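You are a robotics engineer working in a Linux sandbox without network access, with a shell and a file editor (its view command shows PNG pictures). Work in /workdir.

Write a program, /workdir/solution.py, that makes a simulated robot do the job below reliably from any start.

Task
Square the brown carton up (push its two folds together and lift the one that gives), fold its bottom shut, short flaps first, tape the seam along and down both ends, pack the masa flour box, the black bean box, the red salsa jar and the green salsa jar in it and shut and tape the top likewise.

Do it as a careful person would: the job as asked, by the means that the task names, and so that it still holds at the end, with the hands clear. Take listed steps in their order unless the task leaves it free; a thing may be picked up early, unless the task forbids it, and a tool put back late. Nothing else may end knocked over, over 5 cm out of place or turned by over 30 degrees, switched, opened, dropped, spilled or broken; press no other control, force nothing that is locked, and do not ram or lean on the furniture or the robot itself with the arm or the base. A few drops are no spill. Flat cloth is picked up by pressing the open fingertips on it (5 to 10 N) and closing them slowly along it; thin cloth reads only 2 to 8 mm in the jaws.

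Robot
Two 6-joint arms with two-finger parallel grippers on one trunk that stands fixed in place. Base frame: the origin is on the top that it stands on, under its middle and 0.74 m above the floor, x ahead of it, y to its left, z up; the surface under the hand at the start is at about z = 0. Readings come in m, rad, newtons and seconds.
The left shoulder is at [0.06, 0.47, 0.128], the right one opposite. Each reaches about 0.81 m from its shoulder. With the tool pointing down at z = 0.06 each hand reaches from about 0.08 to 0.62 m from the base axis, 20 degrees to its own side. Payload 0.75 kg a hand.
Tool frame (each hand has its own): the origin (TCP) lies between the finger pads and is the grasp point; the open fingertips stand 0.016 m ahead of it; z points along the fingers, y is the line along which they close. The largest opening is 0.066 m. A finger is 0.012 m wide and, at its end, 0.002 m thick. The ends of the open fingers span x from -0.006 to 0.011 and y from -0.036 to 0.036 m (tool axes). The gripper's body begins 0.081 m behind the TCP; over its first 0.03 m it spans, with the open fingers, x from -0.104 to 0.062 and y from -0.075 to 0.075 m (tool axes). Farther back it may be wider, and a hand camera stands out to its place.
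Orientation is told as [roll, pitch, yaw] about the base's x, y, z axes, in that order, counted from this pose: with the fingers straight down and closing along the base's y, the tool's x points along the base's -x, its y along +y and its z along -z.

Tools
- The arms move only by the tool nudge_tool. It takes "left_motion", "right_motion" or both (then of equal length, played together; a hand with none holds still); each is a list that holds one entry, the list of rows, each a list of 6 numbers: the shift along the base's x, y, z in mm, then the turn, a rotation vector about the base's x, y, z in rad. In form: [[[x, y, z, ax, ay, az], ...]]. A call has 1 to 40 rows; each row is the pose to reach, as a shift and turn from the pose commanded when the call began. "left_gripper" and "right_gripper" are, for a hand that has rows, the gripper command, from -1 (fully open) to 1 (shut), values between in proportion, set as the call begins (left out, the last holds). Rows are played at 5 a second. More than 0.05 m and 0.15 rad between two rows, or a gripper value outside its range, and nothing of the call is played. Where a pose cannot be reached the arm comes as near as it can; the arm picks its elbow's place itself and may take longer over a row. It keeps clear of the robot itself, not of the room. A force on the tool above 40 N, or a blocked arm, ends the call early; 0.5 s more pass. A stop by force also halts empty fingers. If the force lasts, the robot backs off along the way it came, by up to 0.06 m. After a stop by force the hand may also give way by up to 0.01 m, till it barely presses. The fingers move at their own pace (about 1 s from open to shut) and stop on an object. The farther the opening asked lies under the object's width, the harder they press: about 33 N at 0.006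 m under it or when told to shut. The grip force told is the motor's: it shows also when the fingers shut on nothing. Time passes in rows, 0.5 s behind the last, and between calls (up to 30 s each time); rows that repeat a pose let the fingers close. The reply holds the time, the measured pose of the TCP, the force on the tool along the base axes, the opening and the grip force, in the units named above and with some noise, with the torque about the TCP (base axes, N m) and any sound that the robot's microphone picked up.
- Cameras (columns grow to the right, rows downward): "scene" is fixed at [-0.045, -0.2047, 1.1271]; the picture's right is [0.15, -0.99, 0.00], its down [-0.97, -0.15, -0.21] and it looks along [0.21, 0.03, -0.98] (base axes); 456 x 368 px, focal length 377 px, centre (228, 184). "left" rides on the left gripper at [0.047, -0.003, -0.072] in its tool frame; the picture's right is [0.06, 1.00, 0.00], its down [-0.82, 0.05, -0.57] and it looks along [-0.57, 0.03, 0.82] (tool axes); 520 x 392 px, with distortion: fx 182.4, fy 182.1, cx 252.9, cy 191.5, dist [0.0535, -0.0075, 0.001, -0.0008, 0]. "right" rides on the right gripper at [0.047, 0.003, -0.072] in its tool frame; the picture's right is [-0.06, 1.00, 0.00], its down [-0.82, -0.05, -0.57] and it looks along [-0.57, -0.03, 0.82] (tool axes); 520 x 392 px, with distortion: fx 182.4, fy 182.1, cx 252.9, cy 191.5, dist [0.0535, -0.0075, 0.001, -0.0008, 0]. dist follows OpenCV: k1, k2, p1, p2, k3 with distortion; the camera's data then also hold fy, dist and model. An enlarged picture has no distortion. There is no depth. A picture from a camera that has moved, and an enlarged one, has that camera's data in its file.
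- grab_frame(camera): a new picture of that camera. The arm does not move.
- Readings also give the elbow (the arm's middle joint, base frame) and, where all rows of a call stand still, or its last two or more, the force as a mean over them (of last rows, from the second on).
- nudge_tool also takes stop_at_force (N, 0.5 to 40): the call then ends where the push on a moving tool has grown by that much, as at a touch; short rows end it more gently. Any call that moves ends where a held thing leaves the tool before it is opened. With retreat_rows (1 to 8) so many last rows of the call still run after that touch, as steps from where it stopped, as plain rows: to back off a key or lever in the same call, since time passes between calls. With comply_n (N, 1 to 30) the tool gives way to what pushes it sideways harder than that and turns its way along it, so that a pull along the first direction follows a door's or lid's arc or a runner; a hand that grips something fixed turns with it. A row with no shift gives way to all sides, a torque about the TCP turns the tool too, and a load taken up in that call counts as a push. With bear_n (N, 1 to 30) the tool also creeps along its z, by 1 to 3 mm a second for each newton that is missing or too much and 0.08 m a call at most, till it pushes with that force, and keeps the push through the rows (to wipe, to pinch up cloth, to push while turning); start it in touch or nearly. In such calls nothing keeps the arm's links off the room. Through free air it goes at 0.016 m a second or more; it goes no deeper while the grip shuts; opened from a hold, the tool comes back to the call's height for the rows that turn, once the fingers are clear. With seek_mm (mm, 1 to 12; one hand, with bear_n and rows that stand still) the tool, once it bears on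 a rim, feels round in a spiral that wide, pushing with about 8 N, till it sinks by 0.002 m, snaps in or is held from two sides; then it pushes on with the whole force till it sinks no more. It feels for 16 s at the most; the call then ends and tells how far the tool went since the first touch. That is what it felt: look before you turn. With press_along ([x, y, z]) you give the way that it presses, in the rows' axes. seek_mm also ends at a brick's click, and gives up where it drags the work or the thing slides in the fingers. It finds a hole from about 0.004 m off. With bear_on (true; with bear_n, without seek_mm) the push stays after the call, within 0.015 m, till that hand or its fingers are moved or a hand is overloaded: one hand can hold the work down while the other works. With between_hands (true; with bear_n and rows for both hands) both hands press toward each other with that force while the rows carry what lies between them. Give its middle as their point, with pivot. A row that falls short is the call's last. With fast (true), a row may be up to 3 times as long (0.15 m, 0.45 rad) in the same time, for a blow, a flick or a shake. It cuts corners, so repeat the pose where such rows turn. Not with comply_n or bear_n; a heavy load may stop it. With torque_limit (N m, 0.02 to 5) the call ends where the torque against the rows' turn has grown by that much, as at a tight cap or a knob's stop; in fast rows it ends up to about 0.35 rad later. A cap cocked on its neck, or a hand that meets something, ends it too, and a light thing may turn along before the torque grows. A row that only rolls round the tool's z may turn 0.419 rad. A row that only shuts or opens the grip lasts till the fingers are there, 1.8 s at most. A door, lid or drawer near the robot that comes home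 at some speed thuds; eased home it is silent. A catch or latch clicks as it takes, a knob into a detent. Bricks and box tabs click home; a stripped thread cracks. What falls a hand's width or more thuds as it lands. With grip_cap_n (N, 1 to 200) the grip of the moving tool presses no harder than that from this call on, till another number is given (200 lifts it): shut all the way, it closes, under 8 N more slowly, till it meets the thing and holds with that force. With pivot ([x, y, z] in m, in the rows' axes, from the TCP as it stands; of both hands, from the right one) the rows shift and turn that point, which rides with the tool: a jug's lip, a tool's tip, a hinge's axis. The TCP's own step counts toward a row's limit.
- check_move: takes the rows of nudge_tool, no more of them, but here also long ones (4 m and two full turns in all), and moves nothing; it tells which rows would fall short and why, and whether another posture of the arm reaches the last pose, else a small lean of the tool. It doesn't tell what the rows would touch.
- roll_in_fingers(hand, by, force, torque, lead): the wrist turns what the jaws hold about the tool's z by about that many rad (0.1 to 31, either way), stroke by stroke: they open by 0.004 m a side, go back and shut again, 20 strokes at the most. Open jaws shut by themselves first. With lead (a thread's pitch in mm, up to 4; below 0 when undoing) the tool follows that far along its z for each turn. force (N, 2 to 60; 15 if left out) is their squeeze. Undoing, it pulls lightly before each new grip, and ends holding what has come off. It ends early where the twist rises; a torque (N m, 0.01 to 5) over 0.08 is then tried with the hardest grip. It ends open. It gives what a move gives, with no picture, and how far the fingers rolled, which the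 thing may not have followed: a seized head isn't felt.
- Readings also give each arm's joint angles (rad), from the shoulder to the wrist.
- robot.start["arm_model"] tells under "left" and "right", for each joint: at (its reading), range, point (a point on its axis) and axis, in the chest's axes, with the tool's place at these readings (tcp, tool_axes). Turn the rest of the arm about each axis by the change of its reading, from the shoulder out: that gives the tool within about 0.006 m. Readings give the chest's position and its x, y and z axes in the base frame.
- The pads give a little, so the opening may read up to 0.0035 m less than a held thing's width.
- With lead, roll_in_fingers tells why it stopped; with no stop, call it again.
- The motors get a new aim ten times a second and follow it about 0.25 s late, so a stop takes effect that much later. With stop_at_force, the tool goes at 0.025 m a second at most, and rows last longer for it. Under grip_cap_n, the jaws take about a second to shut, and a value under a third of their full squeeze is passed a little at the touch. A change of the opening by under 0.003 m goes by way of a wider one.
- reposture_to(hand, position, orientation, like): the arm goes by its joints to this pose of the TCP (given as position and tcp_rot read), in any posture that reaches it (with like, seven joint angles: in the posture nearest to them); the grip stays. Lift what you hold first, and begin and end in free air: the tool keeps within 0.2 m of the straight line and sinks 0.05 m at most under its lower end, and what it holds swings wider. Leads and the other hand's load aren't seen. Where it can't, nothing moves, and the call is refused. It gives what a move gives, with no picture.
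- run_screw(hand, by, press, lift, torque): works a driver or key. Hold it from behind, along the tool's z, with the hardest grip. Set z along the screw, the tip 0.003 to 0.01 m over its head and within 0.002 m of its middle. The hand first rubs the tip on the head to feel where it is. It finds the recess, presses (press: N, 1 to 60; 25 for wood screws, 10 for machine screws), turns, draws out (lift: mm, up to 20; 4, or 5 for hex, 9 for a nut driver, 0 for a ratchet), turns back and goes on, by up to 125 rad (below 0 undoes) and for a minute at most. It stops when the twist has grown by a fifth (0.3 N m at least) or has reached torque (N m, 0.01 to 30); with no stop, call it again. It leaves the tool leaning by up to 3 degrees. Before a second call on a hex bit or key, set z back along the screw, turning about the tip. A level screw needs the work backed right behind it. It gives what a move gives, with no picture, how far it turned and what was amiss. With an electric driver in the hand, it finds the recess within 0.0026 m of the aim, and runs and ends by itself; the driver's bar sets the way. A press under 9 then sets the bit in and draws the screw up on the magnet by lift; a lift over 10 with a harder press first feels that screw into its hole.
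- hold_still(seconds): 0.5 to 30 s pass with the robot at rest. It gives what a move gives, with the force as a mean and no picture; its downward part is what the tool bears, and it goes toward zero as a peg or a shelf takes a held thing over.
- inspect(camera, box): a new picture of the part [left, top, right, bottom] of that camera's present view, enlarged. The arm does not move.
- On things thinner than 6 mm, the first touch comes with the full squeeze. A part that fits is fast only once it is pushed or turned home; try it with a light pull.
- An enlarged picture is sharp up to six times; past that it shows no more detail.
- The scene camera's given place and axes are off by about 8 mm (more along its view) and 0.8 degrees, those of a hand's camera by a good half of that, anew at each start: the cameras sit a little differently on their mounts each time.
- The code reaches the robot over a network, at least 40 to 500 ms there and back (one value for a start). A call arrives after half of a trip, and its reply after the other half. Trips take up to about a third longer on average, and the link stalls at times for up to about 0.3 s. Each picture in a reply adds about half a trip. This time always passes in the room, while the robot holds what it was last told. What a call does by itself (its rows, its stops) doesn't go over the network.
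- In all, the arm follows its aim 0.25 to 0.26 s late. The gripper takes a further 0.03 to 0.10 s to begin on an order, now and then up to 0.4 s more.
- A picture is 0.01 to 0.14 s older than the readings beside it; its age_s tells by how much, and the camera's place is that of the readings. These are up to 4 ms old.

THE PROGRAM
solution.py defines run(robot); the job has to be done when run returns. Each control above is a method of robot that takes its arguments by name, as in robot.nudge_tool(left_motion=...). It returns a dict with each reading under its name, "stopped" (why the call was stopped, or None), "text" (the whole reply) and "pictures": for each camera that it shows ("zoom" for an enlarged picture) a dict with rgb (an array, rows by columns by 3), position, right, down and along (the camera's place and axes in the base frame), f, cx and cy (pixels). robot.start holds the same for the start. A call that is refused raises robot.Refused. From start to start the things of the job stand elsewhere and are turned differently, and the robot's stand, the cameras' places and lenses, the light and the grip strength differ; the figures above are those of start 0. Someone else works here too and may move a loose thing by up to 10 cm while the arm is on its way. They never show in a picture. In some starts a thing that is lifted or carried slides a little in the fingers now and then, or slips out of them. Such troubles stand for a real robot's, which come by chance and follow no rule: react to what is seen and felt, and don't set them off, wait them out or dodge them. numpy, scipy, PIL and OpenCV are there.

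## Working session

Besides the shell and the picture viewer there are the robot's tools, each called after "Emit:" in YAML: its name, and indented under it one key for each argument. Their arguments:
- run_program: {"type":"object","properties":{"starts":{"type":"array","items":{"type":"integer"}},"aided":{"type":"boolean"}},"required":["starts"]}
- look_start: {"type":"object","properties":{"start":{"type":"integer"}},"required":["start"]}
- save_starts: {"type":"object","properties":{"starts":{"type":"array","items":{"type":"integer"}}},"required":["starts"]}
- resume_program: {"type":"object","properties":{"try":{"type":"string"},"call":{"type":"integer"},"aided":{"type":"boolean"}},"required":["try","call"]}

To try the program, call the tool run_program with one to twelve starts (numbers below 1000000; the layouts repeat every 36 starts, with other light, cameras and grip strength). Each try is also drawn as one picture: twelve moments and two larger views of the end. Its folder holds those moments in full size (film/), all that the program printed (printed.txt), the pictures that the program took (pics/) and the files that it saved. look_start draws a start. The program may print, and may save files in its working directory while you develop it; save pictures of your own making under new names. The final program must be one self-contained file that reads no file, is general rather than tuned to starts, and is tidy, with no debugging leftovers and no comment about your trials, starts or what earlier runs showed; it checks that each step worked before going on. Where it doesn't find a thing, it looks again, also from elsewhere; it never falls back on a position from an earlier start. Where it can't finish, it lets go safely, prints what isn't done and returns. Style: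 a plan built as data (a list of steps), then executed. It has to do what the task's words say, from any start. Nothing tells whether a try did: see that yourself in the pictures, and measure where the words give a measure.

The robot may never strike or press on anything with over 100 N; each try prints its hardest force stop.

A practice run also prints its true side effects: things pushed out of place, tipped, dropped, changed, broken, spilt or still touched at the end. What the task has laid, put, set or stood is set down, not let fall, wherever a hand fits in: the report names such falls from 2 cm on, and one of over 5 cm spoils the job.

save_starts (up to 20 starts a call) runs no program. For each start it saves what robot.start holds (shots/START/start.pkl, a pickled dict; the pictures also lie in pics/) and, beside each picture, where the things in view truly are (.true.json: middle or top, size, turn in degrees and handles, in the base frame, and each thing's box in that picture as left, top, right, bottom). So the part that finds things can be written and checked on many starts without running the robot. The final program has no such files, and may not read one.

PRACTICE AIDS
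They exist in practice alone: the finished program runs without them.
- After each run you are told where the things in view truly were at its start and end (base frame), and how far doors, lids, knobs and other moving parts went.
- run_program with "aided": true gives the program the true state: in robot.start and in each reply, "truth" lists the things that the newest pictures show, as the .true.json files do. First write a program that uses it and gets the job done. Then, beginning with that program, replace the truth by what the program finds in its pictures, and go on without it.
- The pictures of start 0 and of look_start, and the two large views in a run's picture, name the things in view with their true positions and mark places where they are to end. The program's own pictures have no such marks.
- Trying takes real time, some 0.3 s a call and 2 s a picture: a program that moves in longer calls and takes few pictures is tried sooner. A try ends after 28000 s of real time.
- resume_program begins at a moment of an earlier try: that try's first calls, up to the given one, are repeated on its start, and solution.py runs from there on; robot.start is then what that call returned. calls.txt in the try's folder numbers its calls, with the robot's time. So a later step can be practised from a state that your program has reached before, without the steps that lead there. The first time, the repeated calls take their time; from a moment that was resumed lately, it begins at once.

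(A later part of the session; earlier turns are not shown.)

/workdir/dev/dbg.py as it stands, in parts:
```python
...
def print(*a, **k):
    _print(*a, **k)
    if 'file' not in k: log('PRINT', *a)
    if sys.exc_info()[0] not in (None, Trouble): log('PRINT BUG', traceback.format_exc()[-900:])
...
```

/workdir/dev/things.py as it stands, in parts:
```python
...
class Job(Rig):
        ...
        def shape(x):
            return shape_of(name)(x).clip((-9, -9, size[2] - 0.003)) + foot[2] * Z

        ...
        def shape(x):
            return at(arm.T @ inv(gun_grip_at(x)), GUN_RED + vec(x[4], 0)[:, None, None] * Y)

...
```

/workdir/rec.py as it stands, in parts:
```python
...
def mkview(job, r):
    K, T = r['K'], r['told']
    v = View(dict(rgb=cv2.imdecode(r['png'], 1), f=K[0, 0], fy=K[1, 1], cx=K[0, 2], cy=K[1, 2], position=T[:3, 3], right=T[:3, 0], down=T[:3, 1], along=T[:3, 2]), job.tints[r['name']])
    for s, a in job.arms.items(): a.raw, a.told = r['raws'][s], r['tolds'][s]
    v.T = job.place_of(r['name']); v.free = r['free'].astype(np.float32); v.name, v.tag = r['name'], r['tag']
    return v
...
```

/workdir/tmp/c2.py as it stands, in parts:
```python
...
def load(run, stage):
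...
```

Emit:
run_program:
  starts: [28,29,30,31,32,33,34,35,1000,2001,3004,4003]

```text
start 28: the program ran to its end; ended at 1521 s after 719 calls; force stops 0; side effects: none; picture: runs/100_start28/film.png
truly, at the start (base frame, m): brown carton middle [0.097, -0.295, 0.002], turned -90.0 degrees; masa flour box middle [0.271, 0.107, 0.038], turned -65.0 degrees; brown carton inside top [0.052, -0.295, 0.079], turned -90.0 degrees; black bean box middle [0.34, -0.285, 0.033], turned -145.0 degrees; red salsa jar middle [0.256, -0.131, 0.036], turned 172.0 degrees; green salsa jar middle [0.166, -0.153, 0.036], turned 179.0 degrees; carton leaflet middle [0.531, -0.35, 0.133], turned -90.0 degrees; red tape gun middle [0.315, -0.494, 0.029], turned -86.0 degrees; brown carton back top flap middle [0.186, -0.445, 0.011], turned to 0.0 degrees (shut 90.0, open 0.0); brown carton front top flap middle [0.186, -0.295, 0.002], turned to 0.0 degrees (shut 90.0, open 0.0); brown carton left top flap middle [0.182, -0.265, 0.008], turned to 0.0 degrees (shut 90.0, open 0.0); brown carton back wall middle [0.097, -0.445, 0.011], turned to 178.0 degrees (shut 90.0, open 0.0); brown carton left wall middle [0.097, -0.265, 0.008], turned to 2.0 degrees (shut 90.0, open 0.0)
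truly, at the end (base frame, m): brown carton middle [0.202, 0.082, 0.052], turned 22.0 degrees; red tape gun middle [0.313, -0.5, 0.029], turned -85.0 degrees; brown carton front top flap middle [0.216, 0.046, 0.103], turned to 90.1 degrees (shut 90.0, open 0.0); carton leaflet middle [0.531, -0.35, 0.133], turned -90.0 degrees; brown carton right top flap middle [0.296, 0.035, 0.099], turned to 90.0 degrees (shut 90.0, open 0.0); brown carton right wall middle [0.332, 0.05, 0.052], turned to 88.4 degrees (shut 90.0, open 0.0); brown carton left top flap middle [0.168, -0.014, 0.099], turned to 90.0 degrees (shut 90.0, open 0.0); brown carton back top flap middle [0.248, -0.024, 0.103], turned to 90.3 degrees (shut 90.0, open 0.0); brown carton back wall middle [0.262, -0.06, 0.052], turned to 91.6 degrees (shut 90.0, open 0.0); brown carton left wall middle [0.133, -0.029, 0.052], turned to 88.4 degrees (shut 90.0, open 0.0)
truly, parts that move: brown carton back top flap turns from 90 (shut) to 0 (open) degrees: 0 at the start, -80 to 90.3 on the way, 90.3 at the end; brown carton front top flap turns from 90 (shut) to 0 (open) degrees: 0 at the start, -81.7 to 90.8 on the way, 90.1 at the end; brown carton left top flap turns from 90 (shut) to 0 (open) degrees: 0 at the start, -37.2 to 104.2 on the way, 90 at the end; brown carton back wall turns from 90 (shut) to 0 (open) degrees: 178 at the start, 45 to 178 on the way, 91.6 at the end; brown carton left wall turns from 90 (shut) to 0 (open) degrees: 2 at the start, 2 to 135 on the way, 88.4 at the end; brown carton back bottom flap turns from 90 (shut) to 0 (open) degrees: 0 at the start, 0 to 90.6 on the way, 90 at the end; brown carton front bottom flap turns from 90 (shut) to 0 (open) degrees: 0 at the start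, 0 to 90.3 on the way, 90 at the end; brown carton left bottom flap turns from 90 (shut) to 0 (open) degrees: 0 at the start, 0 to 103.6 on the way, 89.7 at the end
The carton is packed and taped.

start 29: the program ran to its end; ended at 1250 s after 699 calls; force stops 0; side effects: none; picture: runs/100_start29/film.png
truly, at the start (base frame, m): masa flour box middle [0.341, -0.178, 0.038], turned 124.0 degrees; brown carton inside top [0.064, -0.226, 0.079], turned -101.0 degrees; black bean box middle [0.34, -0.025, 0.033], turned -111.0 degrees; red salsa jar middle [0.136, 0.137, 0.036], turned -23.0 degrees; green salsa jar middle [0.106, -0.039, 0.036], turned -88.0 degrees; red tape gun middle [0.315, -0.443, 0.029], turned -86.0 degrees; brown carton back top flap middle [0.166, -0.399, 0.011], turned to 0.0 degrees (shut 90.0, open 0.0); brown carton front top flap middle [0.195, -0.252, 0.002], turned to 0.0 degrees (shut 90.0, open 0.0); brown carton left top flap middle [0.197, -0.222, 0.008], turned to 0.0 degrees (shut 90.0, open 0.0); carton leaflet middle [0.598, -0.269, 0.133], turned -96.0 degrees; brown carton back wall middle [0.079, -0.382, 0.011], turned to 178.0 degrees (shut 90.0, open 0.0); brown carton left wall middle [0.114, -0.206, 0.008], turned to 2.0 degrees (shut 90.0, open 0.0); brown carton back bottom flap middle [-0.008, -0.365, 0.011], turned to 0.0 degrees (shut 90.0, open 0.0); brown carton front bottom flap middle [0.021, -0.218, 0.002], turned to 0.0 degrees (shut 90.0, open 0.0); brown carton left bottom flap middle [0.03, -0.189, 0.008], turned to 0.0 degrees (shut 90.0, open 0.0)
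truly, at the end (base frame, m): red tape gun middle [0.318, -0.446, 0.029], turned -86.0 degrees; brown carton front top flap middle [0.216, 0.049, 0.103], turned to 90.1 degrees (shut 90.0, open 0.0); brown carton right top flap middle [0.297, 0.036, 0.099], turned to 90.0 degrees (shut 90.0, open 0.0); brown carton back top flap middle [0.248, -0.022, 0.103], turned to 90.3 degrees (shut 90.0, open 0.0); brown carton left top flap middle [0.167, -0.009, 0.099], turned to 90.0 degrees (shut 90.0, open 0.0); brown carton back wall middle [0.261, -0.057, 0.052], turned to 92.1 degrees (shut 90.0, open 0.0); carton leaflet middle [0.598, -0.269, 0.133], turned -96.0 degrees; brown carton left wall middle [0.132, -0.023, 0.052], turned to 87.9 degrees (shut 90.0, open 0.0)
truly, parts that move: brown carton back top flap turns from 90 (shut) to 0 (open) degrees: 0 at the start, -82.5 to 90.3 on the way, 90.3 at the end; brown carton front top flap turns from 90 (shut) to 0 (open) degrees: 0 at the start, -85.5 to 90.8 on the way, 90.1 at the end; brown carton left top flap turns from 90 (shut) to 0 (open) degrees: 0 at the start, -36.6 to 104.3 on the way, 90 at the end; brown carton back wall turns from 90 (shut) to 0 (open) degrees: 178 at the start, 45 to 178 on the way, 92.1 at the end; brown carton left wall turns from 90 (shut) to 0 (open) degrees: 2 at the start, 2 to 135 on the way, 87.9 at the end; brown carton back bottom flap turns from 90 (shut) to 0 (open) degrees: 0 at the start, -0.3 to 90.5 on the way, 90 at the end; brown carton front bottom flap turns from 90 (shut) to 0 (open) degrees: 0 at the start, -2.9 to 90.3 on the way, 90 at the end; brown carton left bottom flap turns from 90 (shut) to 0 (open) degrees: 0 at the start, 0 to 99.4 on the way, 89.7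 at the end
The carton is packed and taped.

start 30: the program ran to its end; ended at 1270 s after 699 calls; force stops 0; side effects: none; picture: runs/100_start30/film.png
truly, at the start (base frame, m): masa flour box middle [0.196, 0.035, 0.038], turned 12.0 degrees; brown carton inside top [0.047, -0.238, 0.079], turned -98.0 degrees; black bean box middle [0.173, -0.06, 0.033], turned -37.0 degrees; red salsa jar middle [0.115, 0.136, 0.036], turned -103.0 degrees; green salsa jar middle [0.308, 0.193, 0.036], turned -2.0 degrees; red tape gun middle [0.282, -0.376, 0.029], turned -87.0 degrees; brown carton back top flap middle [0.158, -0.405, 0.011], turned to 0.0 degrees (shut 90.0, open 0.0); brown carton front top flap middle [0.179, -0.256, 0.002], turned to 0.0 degrees (shut 90.0, open 0.0); brown carton left top flap middle [0.179, -0.226, 0.008], turned to 0.0 degrees (shut 90.0, open 0.0); carton leaflet middle [0.518, -0.111, 0.133], turned -90.0 degrees; brown carton back wall middle [0.07, -0.392, 0.011], turned to 178.0 degrees (shut 90.0, open 0.0)
truly, at the end (base frame, m): brown carton middle [0.203, 0.086, 0.052], turned 21.0 degrees; green salsa jar middle [0.203, -0.034, 0.043], turned 165.0 degrees; red tape gun middle [0.281, -0.381, 0.029], turned -87.0 degrees; brown carton front top flap middle [0.216, 0.05, 0.103], turned to 89.9 degrees (shut 90.0, open 0.0); brown carton left top flap middle [0.167, -0.008, 0.099], turned to 90.0 degrees (shut 90.0, open 0.0); brown carton back top flap middle [0.248, -0.02, 0.103], turned to 90.3 degrees (shut 90.0, open 0.0); brown carton back wall middle [0.261, -0.056, 0.052], turned to 91.7 degrees (shut 90.0, open 0.0); brown carton left wall middle [0.132, -0.023, 0.052],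 turned to 88.3 degrees (shut 90.0, open 0.0)
truly, parts that move: brown carton back top flap turns from 90 (shut) to 0 (open) degrees: 0 at the start, -81.3 to 90.3 on the way, 90.3 at the end; brown carton front top flap turns from 90 (shut) to 0 (open) degrees: 0 at the start, -83.9 to 90.8 on the way, 89.9 at the end; brown carton left top flap turns from 90 (shut) to 0 (open) degrees: 0 at the start, -39.2 to 104.2 on the way, 90 at the end; brown carton back wall turns from 90 (shut) to 0 (open) degrees: 178 at the start, 45 to 178 on the way, 91.7 at the end; brown carton left wall turns from 90 (shut) to 0 (open) degrees: 2 at the start, 2 to 135 on the way, 88.3 at the end; brown carton back bottom flap turns from 90 (shut) to 0 (open) degrees: 0 at the start, -0.6 to 90.6 on the way, 90 at the end; brown carton front bottom flap turns from 90 (shut) to 0 (open) degrees: 0 at the start, -0.6 to 90.3 on the way, 90 at the end; brown carton left bottom flap turns from 90 (shut) to 0 (open) degrees: 0 at the start, 0 to 105.3 on the way, 89.7 at the end
The carton is packed and taped.

start 31: the program ran to its end; ended at 1436 s after 713 calls; force stops 0; side effects: none; picture: runs/100_start31/film.png
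truly, at the start (base frame, m): masa flour box middle [0.305, -0.091, 0.038], turned -49.0 degrees; brown carton inside top [0.052, -0.245, 0.079], turned -90.0 degrees; black bean box middle [0.278, -0.224, 0.033], turned 132.0 degrees; red salsa jar middle [0.339, 0.087, 0.036], turned -70.0 degrees; green salsa jar middle [0.204, -0.019, 0.036], turned -124.0 degrees; red tape gun middle [0.315, -0.444, 0.029], turned -86.0 degrees; brown carton back top flap middle [0.186, -0.395, 0.011], turned to 0.0 degrees (shut 90.0, open 0.0); brown carton back wall middle [0.097, -0.395, 0.011], turned to 178.0 degrees (shut 90.0, open 0.0); brown carton front top flap middle [0.186, -0.245, 0.002], turned to 0.0 degrees (shut 90.0, open 0.0); carton leaflet middle [0.531, -0.3, 0.133], turned -90.0 degrees; brown carton left top flap middle [0.182, -0.215, 0.008], turned to 0.0 degrees (shut 90.0, open 0.0); brown carton left wall middle [0.097, -0.215, 0.008], turned to 2.0 degrees (shut 90.0, open 0.0); brown carton back bottom flap middle [0.008, -0.395, 0.011], turned to 0.0 degrees (shut 90.0, open 0.0); brown carton front bottom flap middle [0.008, -0.245, 0.002], turned to 0.0 degrees (shut 90.0, open 0.0); brown carton left bottom flap middle [0.012, -0.215, 0.008], turned to 0.0 degrees (shut 90.0, open 0.0)
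truly, at the end (base frame, m): brown carton middle [0.204, 0.088, 0.052], turned 21.0 degrees; red salsa jar middle [0.286, -0.005, 0.043], turned 102.0 degrees; red tape gun middle [0.317, -0.446, 0.029], turned -86.0 degrees; brown carton front top flap middle [0.218, 0.052, 0.103], turned to 90.1 degrees (shut 90.0, open 0.0); brown carton right top flap middle [0.297, 0.04, 0.099], turned to 90.0 degrees (shut 90.0, open 0.0); carton leaflet middle [0.531, -0.3, 0.133], turned -90.0 degrees; brown carton back top flap middle [0.248, -0.019, 0.103], turned to 90.3 degrees (shut 90.0, open 0.0); brown carton left top flap middle [0.169, -0.007, 0.099], turned to 90.0 degrees (shut 90.0, open 0.0); brown carton back wall middle [0.262, -0.055, 0.052], turned to 91.2 degrees (shut 90.0, open 0.0); brown carton left wall middle [0.133, -0.022, 0.052], turned to 88.8 degrees (shut 90.0, open 0.0)
truly, parts that move: brown carton back top flap turns from 90 (shut) to 0 (open) degrees: 0 at the start, -82.4 to 90.3 on the way, 90.3 at the end; brown carton back wall turns from 90 (shut) to 0 (open) degrees: 178 at the start, 45 to 178 on the way, 91.2 at the end; brown carton front top flap turns from 90 (shut) to 0 (open) degrees: 0 at the start, -84.1 to 90.7 on the way, 90.1 at the end; brown carton left top flap turns from 90 (shut) to 0 (open) degrees: 0 at the start, -39.7 to 104.3 on the way, 90 at the end; brown carton left wall turns from 90 (shut) to 0 (open) degrees: 2 at the start, 2 to 135 on the way, 88.8 at the end; brown carton back bottom flap turns from 90 (shut) to 0 (open) degrees: 0 at the start, -0.2 to 90.7 on the way, 90 at the end; brown carton front bottom flap turns from 90 (shut) to 0 (open) degrees: 0 at the start, -0.1 to 90.3 on the way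, 90 at the end; brown carton left bottom flap turns from 90 (shut) to 0 (open) degrees: 0 at the start, 0 to 105 on the way, 89.7 at the end
The carton is packed and taped.

start 32: the program ran to its end; ended at 1480 s after 690 calls; force stops 0; side effects: none; picture: runs/100_start32/film.png
truly, at the start (base frame, m): masa flour box middle [0.161, -0.008, 0.038], turned -171.0 degrees; brown carton inside top [0.032, -0.232, 0.079], turned -73.0 degrees; black bean box middle [0.208, -0.082, 0.033], turned 7.0 degrees; red salsa jar middle [0.338, -0.117, 0.036], turned 161.0 degrees; green salsa jar middle [0.315, 0.032, 0.036], turned 141.0 degrees; red tape gun middle [0.316, -0.385, 0.029], turned -88.0 degrees; brown carton back top flap middle [0.204, -0.336, 0.011], turned to 0.0 degrees (shut 90.0, open 0.0); brown carton back wall middle [0.119, -0.362, 0.011], turned to 178.0 degrees (shut 90.0, open 0.0); brown carton front top flap middle [0.16, -0.193, 0.002], turned to 0.0 degrees (shut 90.0, open 0.0); brown carton left top flap middle [0.147, -0.165, 0.008], turned to 0.0 degrees (shut 90.0, open 0.0); carton leaflet middle [0.555, -0.182, 0.133], turned -107.0 degrees; brown carton left wall middle [0.066, -0.19, 0.008], turned to 2.0 degrees (shut 90.0, open 0.0); brown carton back bottom flap middle [0.034, -0.388, 0.011], turned to 0.0 degrees (shut 90.0, open 0.0)
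truly, at the end (base frame, m): brown carton middle [0.198, 0.085, 0.052], turned 21.0 degrees; red tape gun middle [0.32, -0.392, 0.029], turned -87.0 degrees; brown carton front top flap middle [0.212, 0.049, 0.103], turned to 90.1 degrees (shut 90.0, open 0.0); brown carton right top flap middle [0.292, 0.037, 0.099], turned to 90.0 degrees (shut 90.0, open 0.0); brown carton back top flap middle [0.242, -0.022, 0.103], turned to 90.3 degrees (shut 90.0, open 0.0); brown carton left top flap middle [0.163, -0.01, 0.099], turned to 90.0 degrees (shut 90.0, open 0.0); brown carton back wall middle [0.256, -0.058, 0.052], turned to 91.5 degrees (shut 90.0, open 0.0); carton leaflet middle [0.555, -0.182, 0.133], turned -107.0 degrees; brown carton left wall middle [0.127, -0.024, 0.052], turned to 88.5 degrees (shut 90.0, open 0.0)
truly, parts that move: brown carton back top flap turns from 90 (shut) to 0 (open) degrees: 0 at the start, -82 to 90.3 on the way, 90.3 at the end; brown carton back wall turns from 90 (shut) to 0 (open) degrees: 178 at the start, 45 to 178 on the way, 91.5 at the end; brown carton front top flap turns from 90 (shut) to 0 (open) degrees: 0 at the start, -83.7 to 90.7 on the way, 90.1 at the end; brown carton left top flap turns from 90 (shut) to 0 (open) degrees: 0 at the start, -42.3 to 104.3 on the way, 90 at the end; brown carton left wall turns from 90 (shut) to 0 (open) degrees: 2 at the start, 2 to 135 on the way, 88.5 at the end; brown carton back bottom flap turns from 90 (shut) to 0 (open) degrees: 0 at the start, 0 to 90.5 on the way, 90 at the end; brown carton front bottom flap turns from 90 (shut) to 0 (open) degrees: 0 at the start, 0 to 90.3 on the way, 90 at the end; brown carton left bottom flap turns from 90 (shut) to 0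 (open) degrees: 0 at the start, 0 to 104.8 on the way, 89.7 at the end
The carton is packed and taped.

start 33: the program ran to its end; ended at 1375 s after 716 calls; force stops 0; side effects: none; picture: runs/100_start33/film.png
truly, at the start (base frame, m): masa flour box middle [0.245, -0.053, 0.038], turned -35.0 degrees; brown carton inside top [0.087, -0.267, 0.079], turned -85.0 degrees; black bean box middle [0.171, 0.067, 0.033], turned -89.0 degrees; red salsa jar middle [0.278, -0.163, 0.036], turned -110.0 degrees; green salsa jar middle [0.363, 0.121, 0.036], turned 83.0 degrees; red tape gun middle [0.33, -0.375, 0.029], turned -83.0 degrees; brown carton back top flap middle [0.233, -0.405, 0.011], turned to 0.0 degrees (shut 90.0, open 0.0); brown carton front top flap middle [0.22, -0.256, 0.002], turned to 0.0 degrees (shut 90.0, open 0.0); brown carton left top flap middle [0.213, -0.226, 0.008], turned to 0.0 degrees (shut 90.0, open 0.0); brown carton back wall middle [0.144, -0.413, 0.011], turned to 178.0 degrees (shut 90.0, open 0.0); brown carton left wall middle [0.129, -0.233, 0.008], turned to 2.0 degrees (shut 90.0, open 0.0); brown carton back bottom flap middle [0.056, -0.42, 0.011], turned to 0.0 degrees (shut 90.0, open 0.0); brown carton left bottom flap middle [0.044, -0.241, 0.008], turned to 0.0 degrees (shut 90.0, open 0.0); brown carton front bottom flap middle [0.043, -0.271, 0.002], turned to 0.0 degrees (shut 90.0, open 0.0); carton leaflet middle [0.585, -0.174, 0.133], turned -97.0 degrees
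truly, at the end (base frame, m): brown carton middle [0.208, 0.083, 0.052], turned 22.0 degrees; red tape gun middle [0.332, -0.377, 0.029], turned -82.0 degrees; brown carton front top flap middle [0.223, 0.047, 0.103], turned to 90.1 degrees (shut 90.0, open 0.0); brown carton right top flap middle [0.301, 0.037, 0.099], turned to 90.0 degrees (shut 90.0, open 0.0); brown carton back top flap middle [0.252, -0.024, 0.103], turned to 90.3 degrees (shut 90.0, open 0.0); brown carton back wall middle [0.266, -0.06, 0.052], turned to 90.3 degrees (shut 90.0, open 0.0); brown carton left top flap middle [0.173, -0.014, 0.099], turned to 90.0 degrees (shut 90.0, open 0.0); brown carton left wall middle [0.138, -0.028, 0.052], turned to 89.7 degrees (shut 90.0, open 0.0)
truly, parts that move: brown carton back top flap turns from 90 (shut) to 0 (open) degrees: 0 at the start, -82.5 to 90.3 on the way, 90.3 at the end; brown carton front top flap turns from 90 (shut) to 0 (open) degrees: 0 at the start, -84 to 91 on the way, 90.1 at the end; brown carton left top flap turns from 90 (shut) to 0 (open) degrees: 0 at the start, -38.4 to 104.3 on the way, 90 at the end; brown carton back wall turns from 90 (shut) to 0 (open) degrees: 178 at the start, 45 to 178 on the way, 90.3 at the end; brown carton left wall turns from 90 (shut) to 0 (open) degrees: 2 at the start, 2 to 135 on the way, 89.7 at the end; brown carton back bottom flap turns from 90 (shut) to 0 (open) degrees: 0 at the start, 0 to 90.9 on the way, 90 at the end; brown carton left bottom flap turns from 90 (shut) to 0 (open) degrees: 0 at the start, 0 to 104.5 on the way, 89.7 at the end; brown carton front bottom flap turns from 90 (shut) to 0 (open) degrees: 0 at the start, 0 to 90.3 on the way, 90 at the end
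The carton is packed and taped.

start 34: the program ran to its end; ended at 1514 s after 695 calls; force stops 0; side effects: none; picture: runs/100_start34/film.png
truly, at the start (base frame, m): masa flour box middle [0.346, -0.005, 0.038], turned -15.0 degrees; brown carton inside top [0.055, -0.219, 0.079], turned -65.0 degrees; black bean box middle [0.384, -0.205, 0.033], turned -111.0 degrees; red salsa jar middle [0.235, -0.031, 0.036], turned 118.0 degrees; green salsa jar middle [0.2, 0.077, 0.036], turned 4.0 degrees; red tape gun middle [0.33, -0.444, 0.029], turned -85.0 degrees; brown carton back top flap middle [0.239, -0.299, 0.011], turned to 0.2 degrees (shut 90.0, open 0.0); brown carton back wall middle [0.158, -0.336, 0.011], turned to 178.0 degrees (shut 90.0, open 0.0); carton leaflet middle [0.568, -0.226, 0.133], turned -101.0 degrees; brown carton back bottom flap middle [0.078, -0.373, 0.011], turned to 0.0 degrees (shut 90.0, open 0.0); brown carton front top flap middle [0.177, -0.162, 0.002], turned to 0.0 degrees (shut 90.0, open 0.0)
truly, at the end (base frame, m): red tape gun middle [0.331, -0.45, 0.029], turned -85.0 degrees; brown carton front top flap middle [0.211, 0.051, 0.103], turned to 90.1 degrees (shut 90.0, open 0.0); brown carton right top flap middle [0.289, 0.041, 0.099], turned to 90.0 degrees (shut 90.0, open 0.0); brown carton back top flap middle [0.24, -0.02, 0.103], turned to 90.3 degrees (shut 90.0, open 0.0); brown carton left top flap middle [0.162, -0.01, 0.099], turned to 90.0 degrees (shut 90.0, open 0.0); brown carton back wall middle [0.254, -0.056, 0.052], turned to 90.2 degrees (shut 90.0, open 0.0); carton leaflet middle [0.568, -0.226, 0.133], turned -101.0 degrees; brown carton left wall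 middle [0.126, -0.025, 0.052], turned to 89.8 degrees (shut 90.0, open 0.0)
truly, parts that move: brown carton back top flap turns from 90 (shut) to 0 (open) degrees: 0.2 at the start, -80.3 to 90.3 on the way, 90.3 at the end; brown carton back wall turns from 90 (shut) to 0 (open) degrees: 178 at the start, 45 to 178 on the way, 90.2 at the end; brown carton back bottom flap turns from 90 (shut) to 0 (open) degrees: 0 at the start, -0.4 to 91.2 on the way, 90 at the end; brown carton front top flap turns from 90 (shut) to 0 (open) degrees: 0 at the start, -82.5 to 90.8 on the way, 90.1 at the end; brown carton front bottom flap turns from 90 (shut) to 0 (open) degrees: 0 at the start, -0.4 to 90.3 on the way, 90 at the end; brown carton left wall turns from 90 (shut) to 0 (open) degrees: 2 at the start, 2 to 135 on the way, 89.8 at the end; brown carton left top flap turns from 90 (shut) to 0 (open) degrees: 0 at the start, -35.9 to 104.3 on the way, 90 at the end; brown carton left bottom flap turns from 90 (shut) to 0 (open) degrees: 0 at the start, 0 to 104.1 on the way, 89.7 at the end
The carton is packed and taped.

start 35: the program ran to its end; ended at 1265 s after 713 calls; force stops 0; side effects: none; picture: runs/100_start35/film.png
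truly, at the start (base frame, m): masa flour box middle [0.153, -0.009, 0.038], turned -64.0 degrees; brown carton inside top [0.052, -0.245, 0.079], turned -90.0 degrees; black bean box middle [0.343, -0.219, 0.033], turned -23.0 degrees; red salsa jar middle [0.308, 0.116, 0.036], turned 31.0 degrees; green salsa jar middle [0.22, 0.148, 0.036], turned 124.0 degrees; red tape gun middle [0.315, -0.443, 0.029], turned -86.0 degrees; carton leaflet middle [0.531, -0.3, 0.133], turned -90.0 degrees; brown carton back top flap middle [0.186, -0.395, 0.011], turned to 0.0 degrees (shut 90.0, open 0.0); brown carton front top flap middle [0.186, -0.245, 0.002], turned to 0.0 degrees (shut 90.0, open 0.0); brown carton back wall middle [0.097, -0.395, 0.011], turned to 178.0 degrees (shut 90.0, open 0.0); brown carton left top flap middle [0.182, -0.215, 0.008], turned to 0.0 degrees (shut 90.0, open 0.0); brown carton left wall middle [0.097, -0.215, 0.008], turned to 2.0 degrees (shut 90.0, open 0.0)
truly, at the end (base frame, m): brown carton middle [0.197, 0.085, 0.052], turned 22.0 degrees; red tape gun middle [0.316, -0.453, 0.029], turned -85.0 degrees; brown carton front top flap middle [0.211, 0.05, 0.103], turned to 90.1 degrees (shut 90.0, open 0.0); carton leaflet middle [0.531, -0.3, 0.133], turned -90.0 degrees; brown carton back top flap middle [0.243, -0.02, 0.103], turned to 90.3 degrees (shut 90.0, open 0.0); brown carton left top flap middle [0.163, -0.01, 0.099], turned to 90.0 degrees (shut 90.0, open 0.0); brown carton back wall middle [0.257, -0.056, 0.052], turned to 91.8 degrees (shut 90.0, open 0.0); brown carton left wall middle [0.128, -0.025, 0.052], turned to 88.2 degrees (shut 90.0, open 0.0)
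truly, parts that move: brown carton back top flap turns from 90 (shut) to 0 (open) degrees: 0 at the start, -79.1 to 90.3 on the way, 90.3 at the end; brown carton front top flap turns from 90 (shut) to 0 (open) degrees: 0 at the start, -85.3 to 90.4 on the way, 90.1 at the end; brown carton back wall turns from 90 (shut) to 0 (open) degrees: 178 at the start, 45 to 178 on the way, 91.8 at the end; brown carton left top flap turns from 90 (shut) to 0 (open) degrees: 0 at the start, -41.1 to 104.3 on the way, 90 at the end; brown carton left wall turns from 90 (shut) to 0 (open) degrees: 2 at the start, 2 to 135 on the way, 88.2 at the end; brown carton back bottom flap turns from 90 (shut) to 0 (open) degrees: 0 at the start, -1 to 90.4 on the way, 90 at the end; brown carton front bottom flap turns from 90 (shut) to 0 (open) degrees: 0 at the start, -0.9 to 90.3 on the way, 90 at the end; brown carton left bottom flap turns from 90 (shut) to 0 (open) degrees: 0 at the start, 0 to 104.8 on the way, 89.7 at the end
The carton is packed and taped.

start 1000: the program ran to its end; ended at 1606 s after 727 calls; force stops 0; side effects: none; picture: runs/100_start1000/film.png
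truly, at the start (base frame, m): masa flour box middle [0.271, 0.107, 0.038], turned -65.0 degrees; brown carton inside top [0.053, -0.295, 0.079], turned -90.0 degrees; black bean box middle [0.34, -0.285, 0.033], turned -145.0 degrees; red salsa jar middle [0.256, -0.131, 0.036], turned 172.0 degrees; green salsa jar middle [0.166, -0.153, 0.036], turned 179.0 degrees; red tape gun middle [0.315, -0.493, 0.029], turned -86.0 degrees; carton leaflet middle [0.531, -0.35, 0.133], turned -90.0 degrees; brown carton back top flap middle [0.186, -0.445, 0.011], turned to 0.0 degrees (shut 90.0, open 0.0); brown carton front top flap middle [0.186, -0.295, 0.002], turned to 0.0 degrees (shut 90.0, open 0.0); brown carton left top flap middle [0.182, -0.265, 0.008], turned to 0.0 degrees (shut 90.0, open 0.0); brown carton back wall middle [0.097, -0.445, 0.011], turned to 178.0 degrees (shut 90.0, open 0.0); brown carton left wall middle [0.097, -0.265, 0.008], turned to 2.0 degrees (shut 90.0, open 0.0); brown carton back bottom flap middle [0.008, -0.445, 0.011], turned to 0.0 degrees (shut 90.0, open 0.0); brown carton front bottom flap middle [0.008, -0.295, 0.002], turned to 0.0 degrees (shut 90.0, open 0.0); brown carton left bottom flap middle [0.012, -0.265, 0.008], turned to 0.0 degrees (shut 90.0, open 0.0)
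truly, at the end (base frame, m): brown carton middle [0.203, 0.083, 0.052], turned 21.0 degrees; red tape gun middle [0.315, -0.51, 0.029], turned -85.0 degrees; brown carton front top flap middle [0.217, 0.047, 0.103], turned to 90.1 degrees (shut 90.0, open 0.0); carton leaflet middle [0.531, -0.35, 0.133], turned -90.0 degrees; brown carton right top flap middle [0.297, 0.036, 0.099], turned to 90.0 degrees (shut 90.0, open 0.0); brown carton left top flap middle [0.168, -0.012, 0.099], turned to 90.0 degrees (shut 90.0, open 0.0); brown carton back top flap middle [0.249, -0.023, 0.103], turned to 90.3 degrees (shut 90.0, open 0.0); brown carton back wall middle [0.263, -0.059, 0.052], turned to 91.9 degrees (shut 90.0, open 0.0); brown carton left wall middle [0.133, -0.027, 0.052], turned to 88.1 degrees (shut 90.0, open 0.0)
truly, parts that move: brown carton back top flap turns from 90 (shut) to 0 (open) degrees: 0 at the start, -80.9 to 90.3 on the way, 90.3 at the end; brown carton front top flap turns from 90 (shut) to 0 (open) degrees: 0 at the start, -82 to 90.6 on the way, 90.1 at the end; brown carton left top flap turns from 90 (shut) to 0 (open) degrees: 0 at the start, -39.5 to 104.2 on the way, 90 at the end; brown carton back wall turns from 90 (shut) to 0 (open) degrees: 178 at the start, 45 to 178 on the way, 91.9 at the end; brown carton left wall turns from 90 (shut) to 0 (open) degrees: 2 at the start, 2 to 135 on the way, 88.1 at the end; brown carton back bottom flap turns from 90 (shut) to 0 (open) degrees: 0 at the start, -0.4 to 90.6 on the way, 90 at the end; brown carton front bottom flap turns from 90 (shut) to 0 (open) degrees: 0 at the start, -0.3 to 90.3 on the way, 90 at the end; brown carton left bottom flap turns from 90 (shut)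 to 0 (open) degrees: 0 at the start, 0 to 102.6 on the way, 89.7 at the end
The carton is packed and taped.

start 2001: the program ran to its end; ended at 1562 s after 720 calls; force stops 0; side effects: none; picture: runs/100_start2001/film.png
truly, at the start (base frame, m): masa flour box middle [0.316, 0.108, 0.038], turned -92.0 degrees; brown carton inside top [0.118, -0.285, 0.079], turned -106.0 degrees; black bean box middle [0.336, -0.066, 0.033], turned 146.0 degrees; red salsa jar middle [0.103, -0.061, 0.036], turned 43.0 degrees; green salsa jar middle [0.143, 0.075, 0.036], turned 115.0 degrees; red tape gun middle [0.321, -0.396, 0.029], turned -92.0 degrees; brown carton back top flap middle [0.205, -0.466, 0.011], turned to 0.0 degrees (shut 90.0, open 0.0); brown carton front top flap middle [0.246, -0.321, 0.002], turned to 0.0 degrees (shut 90.0, open 0.0); brown carton left top flap middle [0.251, -0.291, 0.008], turned to 0.0 degrees (shut 90.0, open 0.0); carton leaflet middle [0.579, -0.314, 0.133], turned -105.0 degrees; brown carton back wall middle [0.119, -0.441, 0.011], turned to 178.0 degrees (shut 90.0, open 0.0); brown carton left wall middle [0.169, -0.268, 0.008], turned to 2.0 degrees (shut 90.0, open 0.0); brown carton back bottom flap middle [0.034, -0.417, 0.011], turned to 0.0 degrees (shut 90.0, open 0.0); brown carton front bottom flap middle [0.075, -0.272, 0.002], turned to 0.0 degrees (shut 90.0, open 0.0); brown carton left bottom flap middle [0.087, -0.245, 0.008], turned to 0.0 degrees (shut 90.0, open 0.0)
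truly, at the end (base frame, m): brown carton middle [0.208, 0.084, 0.052], turned 22.0 degrees; masa flour box middle [0.275, 0.051, 0.045], turned -158.0 degrees; red tape gun middle [0.32, -0.397, 0.029], turned -91.0 degrees; brown carton front top flap middle [0.222, 0.049, 0.103], turned to 90.1 degrees (shut 90.0, open 0.0); brown carton right top flap middle [0.301, 0.038, 0.099], turned to 90.0 degrees (shut 90.0, open 0.0); carton leaflet middle [0.579, -0.314, 0.133], turned -105.0 degrees; brown carton back top flap middle [0.252, -0.022, 0.103], turned to 90.3 degrees (shut 90.0, open 0.0); brown carton left top flap middle [0.173, -0.012, 0.099], turned to 90.0 degrees (shut 90.0, open 0.0); brown carton back wall middle [0.267, -0.058, 0.052], turned to 90.8 degrees (shut 90.0, open 0.0); brown carton left wall middle [0.138, -0.027, 0.052], turned to 89.2 degrees (shut 90.0, open 0.0)
truly, parts that move: brown carton back top flap turns from 90 (shut) to 0 (open) degrees: 0 at the start, -80 to 90.3 on the way, 90.3 at the end; brown carton front top flap turns from 90 (shut) to 0 (open) degrees: 0 at the start, -81.3 to 90.8 on the way, 90.1 at the end; brown carton left top flap turns from 90 (shut) to 0 (open) degrees: 0 at the start, -40.7 to 104.2 on the way, 90 at the end; brown carton back wall turns from 90 (shut) to 0 (open) degrees: 178 at the start, 45 to 178 on the way, 90.8 at the end; brown carton left wall turns from 90 (shut) to 0 (open) degrees: 2 at the start, 2 to 135 on the way, 89.2 at the end; brown carton back bottom flap turns from 90 (shut) to 0 (open) degrees: 0 at the start, -0.2 to 90.6 on the way, 90 at the end; brown carton front bottom flap turns from 90 (shut) to 0 (open) degrees: 0 at the start, -0.1 to 90.3 on the way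, 90 at the end; brown carton left bottom flap turns from 90 (shut) to 0 (open) degrees: 0 at the start, 0 to 103.8 on the way, 89.7 at the end
The carton is packed and taped.

start 3004: the program ran to its end; ended at 1237 s after 693 calls; force stops 0; side effects: none; picture: runs/100_start3004/film.png
truly, at the start (base frame, m): masa flour box middle [0.346, -0.14, 0.038], turned 103.0 degrees; brown carton inside top [0.038, -0.266, 0.079], turned -81.0 degrees; black bean box middle [0.239, 0.041, 0.033], turned -162.0 degrees; red salsa jar middle [0.044, -0.085, 0.036], turned -89.0 degrees; green salsa jar middle [0.331, -0.004, 0.036], turned 170.0 degrees; red tape gun middle [0.325, -0.411, 0.029], turned -84.0 degrees; carton leaflet middle [0.571, -0.289, 0.133], turned -76.0 degrees; brown carton back top flap middle [0.194, -0.392, 0.011], turned to 0.0 degrees (shut 90.0, open 0.0); brown carton front top flap middle [0.17, -0.244, 0.002], turned to 0.0 degrees (shut 90.0, open 0.0); brown carton back wall middle [0.107, -0.407, 0.011], turned to 178.0 degrees (shut 90.0, open 0.0); brown carton left top flap middle [0.161, -0.215, 0.008], turned to 0.0 degrees (shut 90.0, open 0.0); brown carton left wall middle [0.078, -0.229, 0.008], turned to 2.0 degrees (shut 90.0, open 0.0); brown carton back bottom flap middle [0.019, -0.421, 0.011], turned to 0.0 degrees (shut 90.0, open 0.0)
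truly, at the end (base frame, m): red tape gun middle [0.323, -0.417, 0.029], turned -83.0 degrees; brown carton front top flap middle [0.218, 0.052, 0.103], turned to 90.1 degrees (shut 90.0, open 0.0); carton leaflet middle [0.571, -0.289, 0.133], turned -76.0 degrees; brown carton back wall middle [0.264, -0.055, 0.052], turned to 90.5 degrees (shut 90.0, open 0.0); brown carton back top flap middle [0.249, -0.019, 0.103], turned to 90.3 degrees (shut 90.0, open 0.0); brown carton left top flap middle [0.17, -0.01, 0.099], turned to 90.0 degrees (shut 90.0, open 0.0); brown carton left wall middle [0.135, -0.025, 0.052], turned to 89.5 degrees (shut 90.0, open 0.0)
truly, parts that move: brown carton back top flap turns from 90 (shut) to 0 (open) degrees: 0 at the start, -80.7 to 90.3 on the way, 90.3 at the end; brown carton front top flap turns from 90 (shut) to 0 (open) degrees: 0 at the start, -82.7 to 90.7 on the way, 90.1 at the end; brown carton back wall turns from 90 (shut) to 0 (open) degrees: 178 at the start, 45 to 178 on the way, 90.5 at the end; brown carton left top flap turns from 90 (shut) to 0 (open) degrees: 0 at the start, -42.5 to 104.3 on the way, 90 at the end; brown carton left wall turns from 90 (shut) to 0 (open) degrees: 2 at the start, 2 to 135 on the way, 89.5 at the end; brown carton back bottom flap turns from 90 (shut) to 0 (open) degrees: 0 at the start, -0.1 to 90.7 on the way, 90 at the end; brown carton front bottom flap turns from 90 (shut) to 0 (open) degrees: 0 at the start, 0 to 90.3 on the way, 90 at the end; brown carton left bottom flap turns from 90 (shut) to 0 (open) degrees: 0 at the start, 0 to 105.4 on the way, 89.7 at the end
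The carton is packed and taped.

start 4003: the program ran to its end; ended at 1396 s after 794 calls; force stops 0; side effects: none; picture: runs/100_start4003/film.png
truly, at the start (base frame, m): masa flour box middle [0.375, -0.082, 0.038], turned -3.0 degrees; brown carton inside top [0.052, -0.245, 0.079], turned -90.0 degrees; black bean box middle [0.379, -0.235, 0.033], turned 15.0 degrees; red salsa jar middle [0.129, -0.061, 0.036], turned 149.0 degrees; green salsa jar middle [0.202, 0.059, 0.036], turned 43.0 degrees; red tape gun middle [0.315, -0.443, 0.029], turned -86.0 degrees; brown carton back top flap middle [0.186, -0.395, 0.011], turned to 0.0 degrees (shut 90.0, open 0.0); carton leaflet middle [0.531, -0.3, 0.133], turned -90.0 degrees; brown carton back wall middle [0.097, -0.395, 0.011], turned to 178.0 degrees (shut 90.0, open 0.0); brown carton front top flap middle [0.186, -0.245, 0.002], turned to 0.0 degrees (shut 90.0, open 0.0); brown carton left top flap middle [0.182, -0.215, 0.008], turned to 0.0 degrees (shut 90.0, open 0.0)
truly, at the end (base frame, m): brown carton middle [0.202, 0.082, 0.052], turned 21.0 degrees; red tape gun middle [0.313, -0.451, 0.029], turned -86.0 degrees; brown carton front top flap middle [0.215, 0.047, 0.103], turned to 90.1 degrees (shut 90.0, open 0.0); brown carton right top flap middle [0.295, 0.035, 0.099], turned to 90.0 degrees (shut 90.0, open 0.0); carton leaflet middle [0.531, -0.3, 0.133], turned -90.0 degrees; brown carton back top flap middle [0.245, -0.024, 0.103], turned to 90.3 degrees (shut 90.0, open 0.0); brown carton left top flap middle [0.166, -0.013, 0.099], turned to 90.0 degrees (shut 90.0, open 0.0); brown carton back wall middle [0.259, -0.06, 0.052], turned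 to 91.2 degrees (shut 90.0, open 0.0); brown carton left wall middle [0.131, -0.027, 0.052], turned to 88.8 degrees (shut 90.0, open 0.0)
truly, parts that move: brown carton back top flap turns from 90 (shut) to 0 (open) degrees: 0 at the start, -85 to 90.3 on the way, 90.3 at the end; brown carton back wall turns from 90 (shut) to 0 (open) degrees: 178 at the start, 45 to 178 on the way, 91.2 at the end; brown carton front top flap turns from 90 (shut) to 0 (open) degrees: 0 at the start, -84.8 to 90.8 on the way, 90.1 at the end; brown carton left top flap turns from 90 (shut) to 0 (open) degrees: 0 at the start, -40.5 to 104.3 on the way, 90 at the end; brown carton back bottom flap turns from 90 (shut) to 0 (open) degrees: 0 at the start, 0 to 90.7 on the way, 90 at the end; brown carton left wall turns from 90 (shut) to 0 (open) degrees: 2 at the start, 2 to 135 on the way, 88.8 at the end; brown carton front bottom flap turns from 90 (shut) to 0 (open) degrees: 0 at the start, 0 to 90.3 on the way, 90 at the end; brown carton left bottom flap turns from 90 (shut) to 0 (open) degrees: 0 at the start, 0 to 103.9 on the way, 89.7 at the end
Could not open the top: the long flaps do not stay open.
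Could not open the top: the long flaps do not stay open.
Could not pack the red salsa jar: the red salsa jar is not between the fingers.
The carton is packed and taped.
```

```bash
cd /workdir && cmp solution.py tmp/solution_100.py && cmp solution.py runs/100_start28/solution.py && echo same
ls runs/100_start4003; ls runs/100_start4003/pics | wc -l; ls runs/100_start4003/pics | tail -8; ls runs/100_start4003/film; cat mont.py; head -c 600 runs/100_start4003/calls.txt
```

```text
same
calls.txt
film
film.png
pics
printed.txt
solution.py
362
845_zoom.json
845_zoom.png
846_zoom.json
846_zoom.png
848_zoom.json
848_zoom.png
853_zoom.json
853_zoom.png
00_0s.png
01_36s.png
02_99s.png
03_145s.png
04_227s.png
05_317s.png
06_497s.png
07_687s.png
08_854s.png
09_999s.png
10_1230s.png
11_1396s.png
#!/usr/bin/env python3
"""mont.py run pattern cols width [first:last:step] -> tmp/m.png"""
import sys, glob, cv2, numpy as np, os
run = sorted(glob.glob(f'/workdir/runs/{sys.argv[1]}*'))[-1] if sys.argv[1]!='last' else sorted(glob.glob('/workdir/runs/*'))[-1]
fs=[]
for pat in sys.argv[2].split(','):
    fs += glob.glob(f'{run}/pics/*{pat}*.png') if not pat.startswith('/') else glob.glob(f'{run}{pat}')
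fs=sorted(set(fs), key=lambda f:(int(''.join(c for c in os.path.basename(f).split('_')[0] if c.isdigit()) or 0),f))
cols, w = int(sys.argv[3]), int(sys.argv[4])
if len(sys.argv) > 5:
    a=sys.argv[5]
    if ':' in a: fs = fs[slice(*[int(x) if x else None for x in a.split(':')])]
    elif '-' in a:
        lo,hi=map(int,a.split('-')); fs=[f for f in fs if lo<=int(os.path.basename(f).split('_')[0])<=hi]
    else: fs=[f for f in fs if int(os.path.basename(f).split('_')[0]) in map(int,a.split(','))]
h = int(w * 0.78)
ims = []
for f in fs:
    im = cv2.resize(cv2.imread(f), (w, h), interpolation=cv2.INTER_AREA)
    cv2.putText(im, os.path.basename(f)[:-4], (3, 14), 0, 0.5, (0, 0, 255), 1)
    ims.append(im)
while len(ims) % cols: ims.append(np.zeros((h, w, 3), np.uint8))
cv2.imwrite('/workdir/tmp/m.png', np.vstack([np.hstack(ims[i:i + cols]) for i in range(0, len(ims), cols)]))
print(run, len(fs))
1 0.8 s reposture_to
2 2.3 s nudge_tool
3 3.1 s reposture_to
4 5.1 s nudge_tool
5 5.2 s inspect
6 6.8 s nudge_tool
7 6.9 s inspect
8 11.1 s nudge_tool
9 11.1 s inspect
10 16.6 s nudge_tool
11 16.7 s inspect
12 20.5 s nudge_tool
13 20.6 s inspect
14 23.4 s nudge_tool
15 23.5 s inspect
16 26.0 s nudge_tool
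17 26.1 s inspect
18 29.3 s nudge_tool
19 29.4 s inspect
20 34.3 s nudge_tool
21 36.1 s nudge_tool
22 36.2 s inspect
23 38.2 s nudge_tool
24 38.3 s inspect
25 40.6 s nudge_tool
26 40.6 s inspect
27 43.1 s nudge_tool
28 43.2 s inspect
29 44.5 s nudge_tool
30 45.8 s reposture_to
31 46.8 s nudge_
```

View /workdir/runs/100_start4003/film.png

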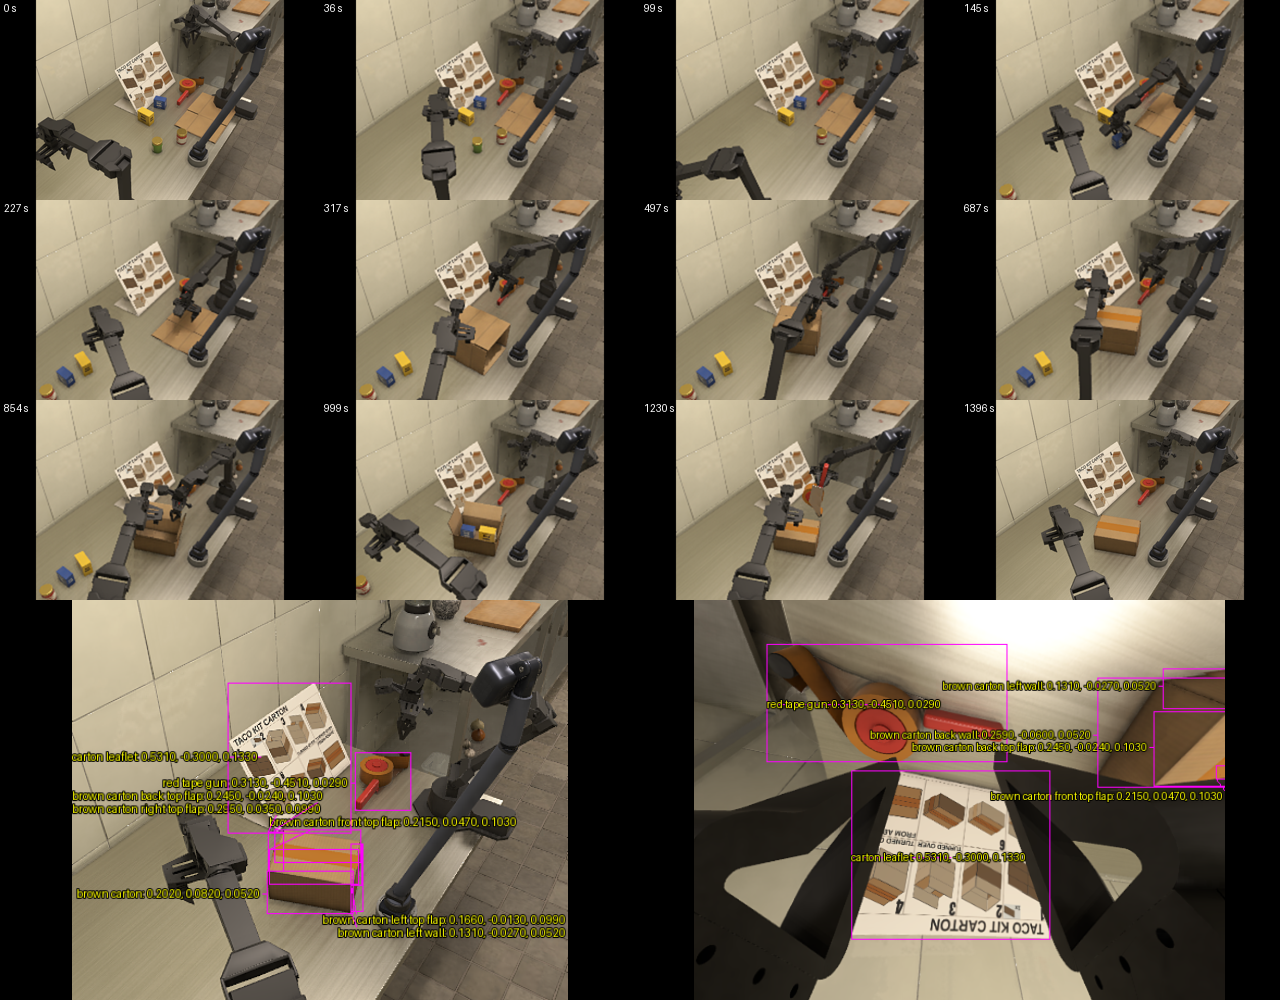

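```bash
cd /workdir && cat > tmp/chk.py <<'E'
import sys, glob, json, cv2, numpy as np, os
run = sys.argv[1]; starts = sys.argv[2].split(','); out = sys.argv[3]
rows = []
for s in starts:
    fs = sorted(glob.glob(f'runs/{run}_start{s}/pics/*_zoom.json'), key=lambda f: int(os.path.basename(f).split('_')[0]))
    sc = [f[:-5] + '.png' for f in fs if json.load(open(f))['position'][2] > 0.9]
    ims = [cv2.imread(f) for f in sc]
    def frac(im, kind):
        h, w = im.shape[:2]; c = np.log(im[h//4:3*h//4, w//4:3*w//4].astype(np.float32) + 3)
        u, v = c[..., 2] - c[..., 1], c[..., 1] - c[..., 0]
        if kind == 'blue': return ((u + v) < -0.35).mean()
        t = u + v; return (t > np.median(t) + 0.22).mean()
    packed = max(i for i, im in enumerate(ims) if frac(im, 'blue') > 0.01)
    f = [round(float(frac(im, 'o')), 2) for im in ims[:packed]]
    bottom = max(i for i in range(packed) if f[i] > 0.2 and frac(ims[i], 'blue') < 0.003 and np.std(cv2.cvtColor(ims[i], cv2.COLOR_BGR2GRAY)[ims[i].shape[0]//3:2*ims[i].shape[0]//3, ims[i].shape[1]//3:2*ims[i].shape[1]//3]) < 28)
    row = []
    for i, tag in ((bottom, 'bottom'), (packed, 'packed'), (-1, 'top')):
        im = cv2.resize(ims[i], (260, 210), interpolation=cv2.INTER_AREA)
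        cv2.putText(im, f'{s} {tag} {os.path.basename(sc[i])[:3]}', (3, 14), 0, 0.5, (255, 0, 0), 1); row.append(im)
    rows.append(np.hstack(row))
cv2.imwrite(out, np.vstack([np.hstack(rows[i:i + 2]) for i in range(0, len(rows), 2)]))
E
python3 tmp/chk.py 100 28,29,30,31,32,33,34,35,1000,2001,3004,4003 tmp/m.png
```

```text
Traceback (most recent call last):
  File "/workdir/tmp/chk.py", line 15, in <module>
    bottom = max(i for i in range(packed) if f[i] > 0.2 and frac(ims[i], 'blue') < 0.003 and np.std(cv2.cvtColor(ims[i], cv2.COLOR_BGR2GRAY)[ims[i].shape[0]//3:2*ims[i].shape[0]//3, ims[i].shape[1]//3:2*ims[i].shape[1]//3]) < 28)
ValueError: max() iterable argument is empty
```

```bash
cd /workdir && cat > tmp/chk.py <<'E'
import sys, glob, json, cv2, numpy as np, os
run = sys.argv[1]; starts = sys.argv[2].split(','); out = sys.argv[3]
rows = []
for s in starts:
    P = {int(os.path.basename(f).split('_')[0]): (json.load(open(f))['position'], f[:-5] + '.png') for f in glob.glob(f'runs/{run}_start{s}/pics/*_zoom.json')}
    sc = sorted(n for n in P if P[n][0][2] > 0.9)
    ends = [n for n in sc if n + 1 in P and n + 2 not in P and P[n + 1][0][1] > 0.05]
    triples = [n for n in sc if n + 1 in P and n + 2 in P]
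    def blue(n):
        im = cv2.imread(P[n][1]); h, w = im.shape[:2]; c = np.log(im[h//4:3*h//4, w//4:3*w//4].astype(np.float32) + 3)
        return ((c[..., 2] - c[..., 0]) < -0.35).mean()
    bottom = min(n for n in triples if n > ends[-3]); packed = max(n for n in triples if blue(n) > 0.01)
    print(s, ends, bottom, packed)
    row = []
    for n, tag in ((bottom, 'bottom'), (packed, 'packed'), (sc[-1], 'top')):
        im = cv2.resize(cv2.imread(P[n][1]), (260, 210), interpolation=cv2.INTER_AREA)
        cv2.putText(im, f'{s} {tag}', (3, 14), 0, 0.5, (255, 0, 0), 1); row.append(im)
    rows.append(np.hstack(row))
cv2.imwrite(out, np.vstack([np.hstack(rows[i:i + 2]) for i in range(0, len(rows), 2)]))
E
python3 tmp/chk.py 100 28,29,30,31,32,33,34,35,1000,2001,3004,4003 tmp/m.png
```

```text
28 [267, 377, 458, 692, 771] 470 602
29 [351, 442, 665, 745] 454 571
30 [357, 440, 668, 749] 451 566
31 [370, 452, 686, 764] 464 594
32 [346, 427, 661, 741] 439 595
33 [359, 441, 684, 766] 453 592
34 [358, 440, 664, 746] 451 594
35 [247, 371, 457, 679, 762] 469 585
1000 [381, 464, 700, 779] 475 608
2001 [380, 461, 694, 772] 472 624
3004 [358, 441, 661, 740] 452 569
4003 [391, 474, 765, 845] 486 671
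```

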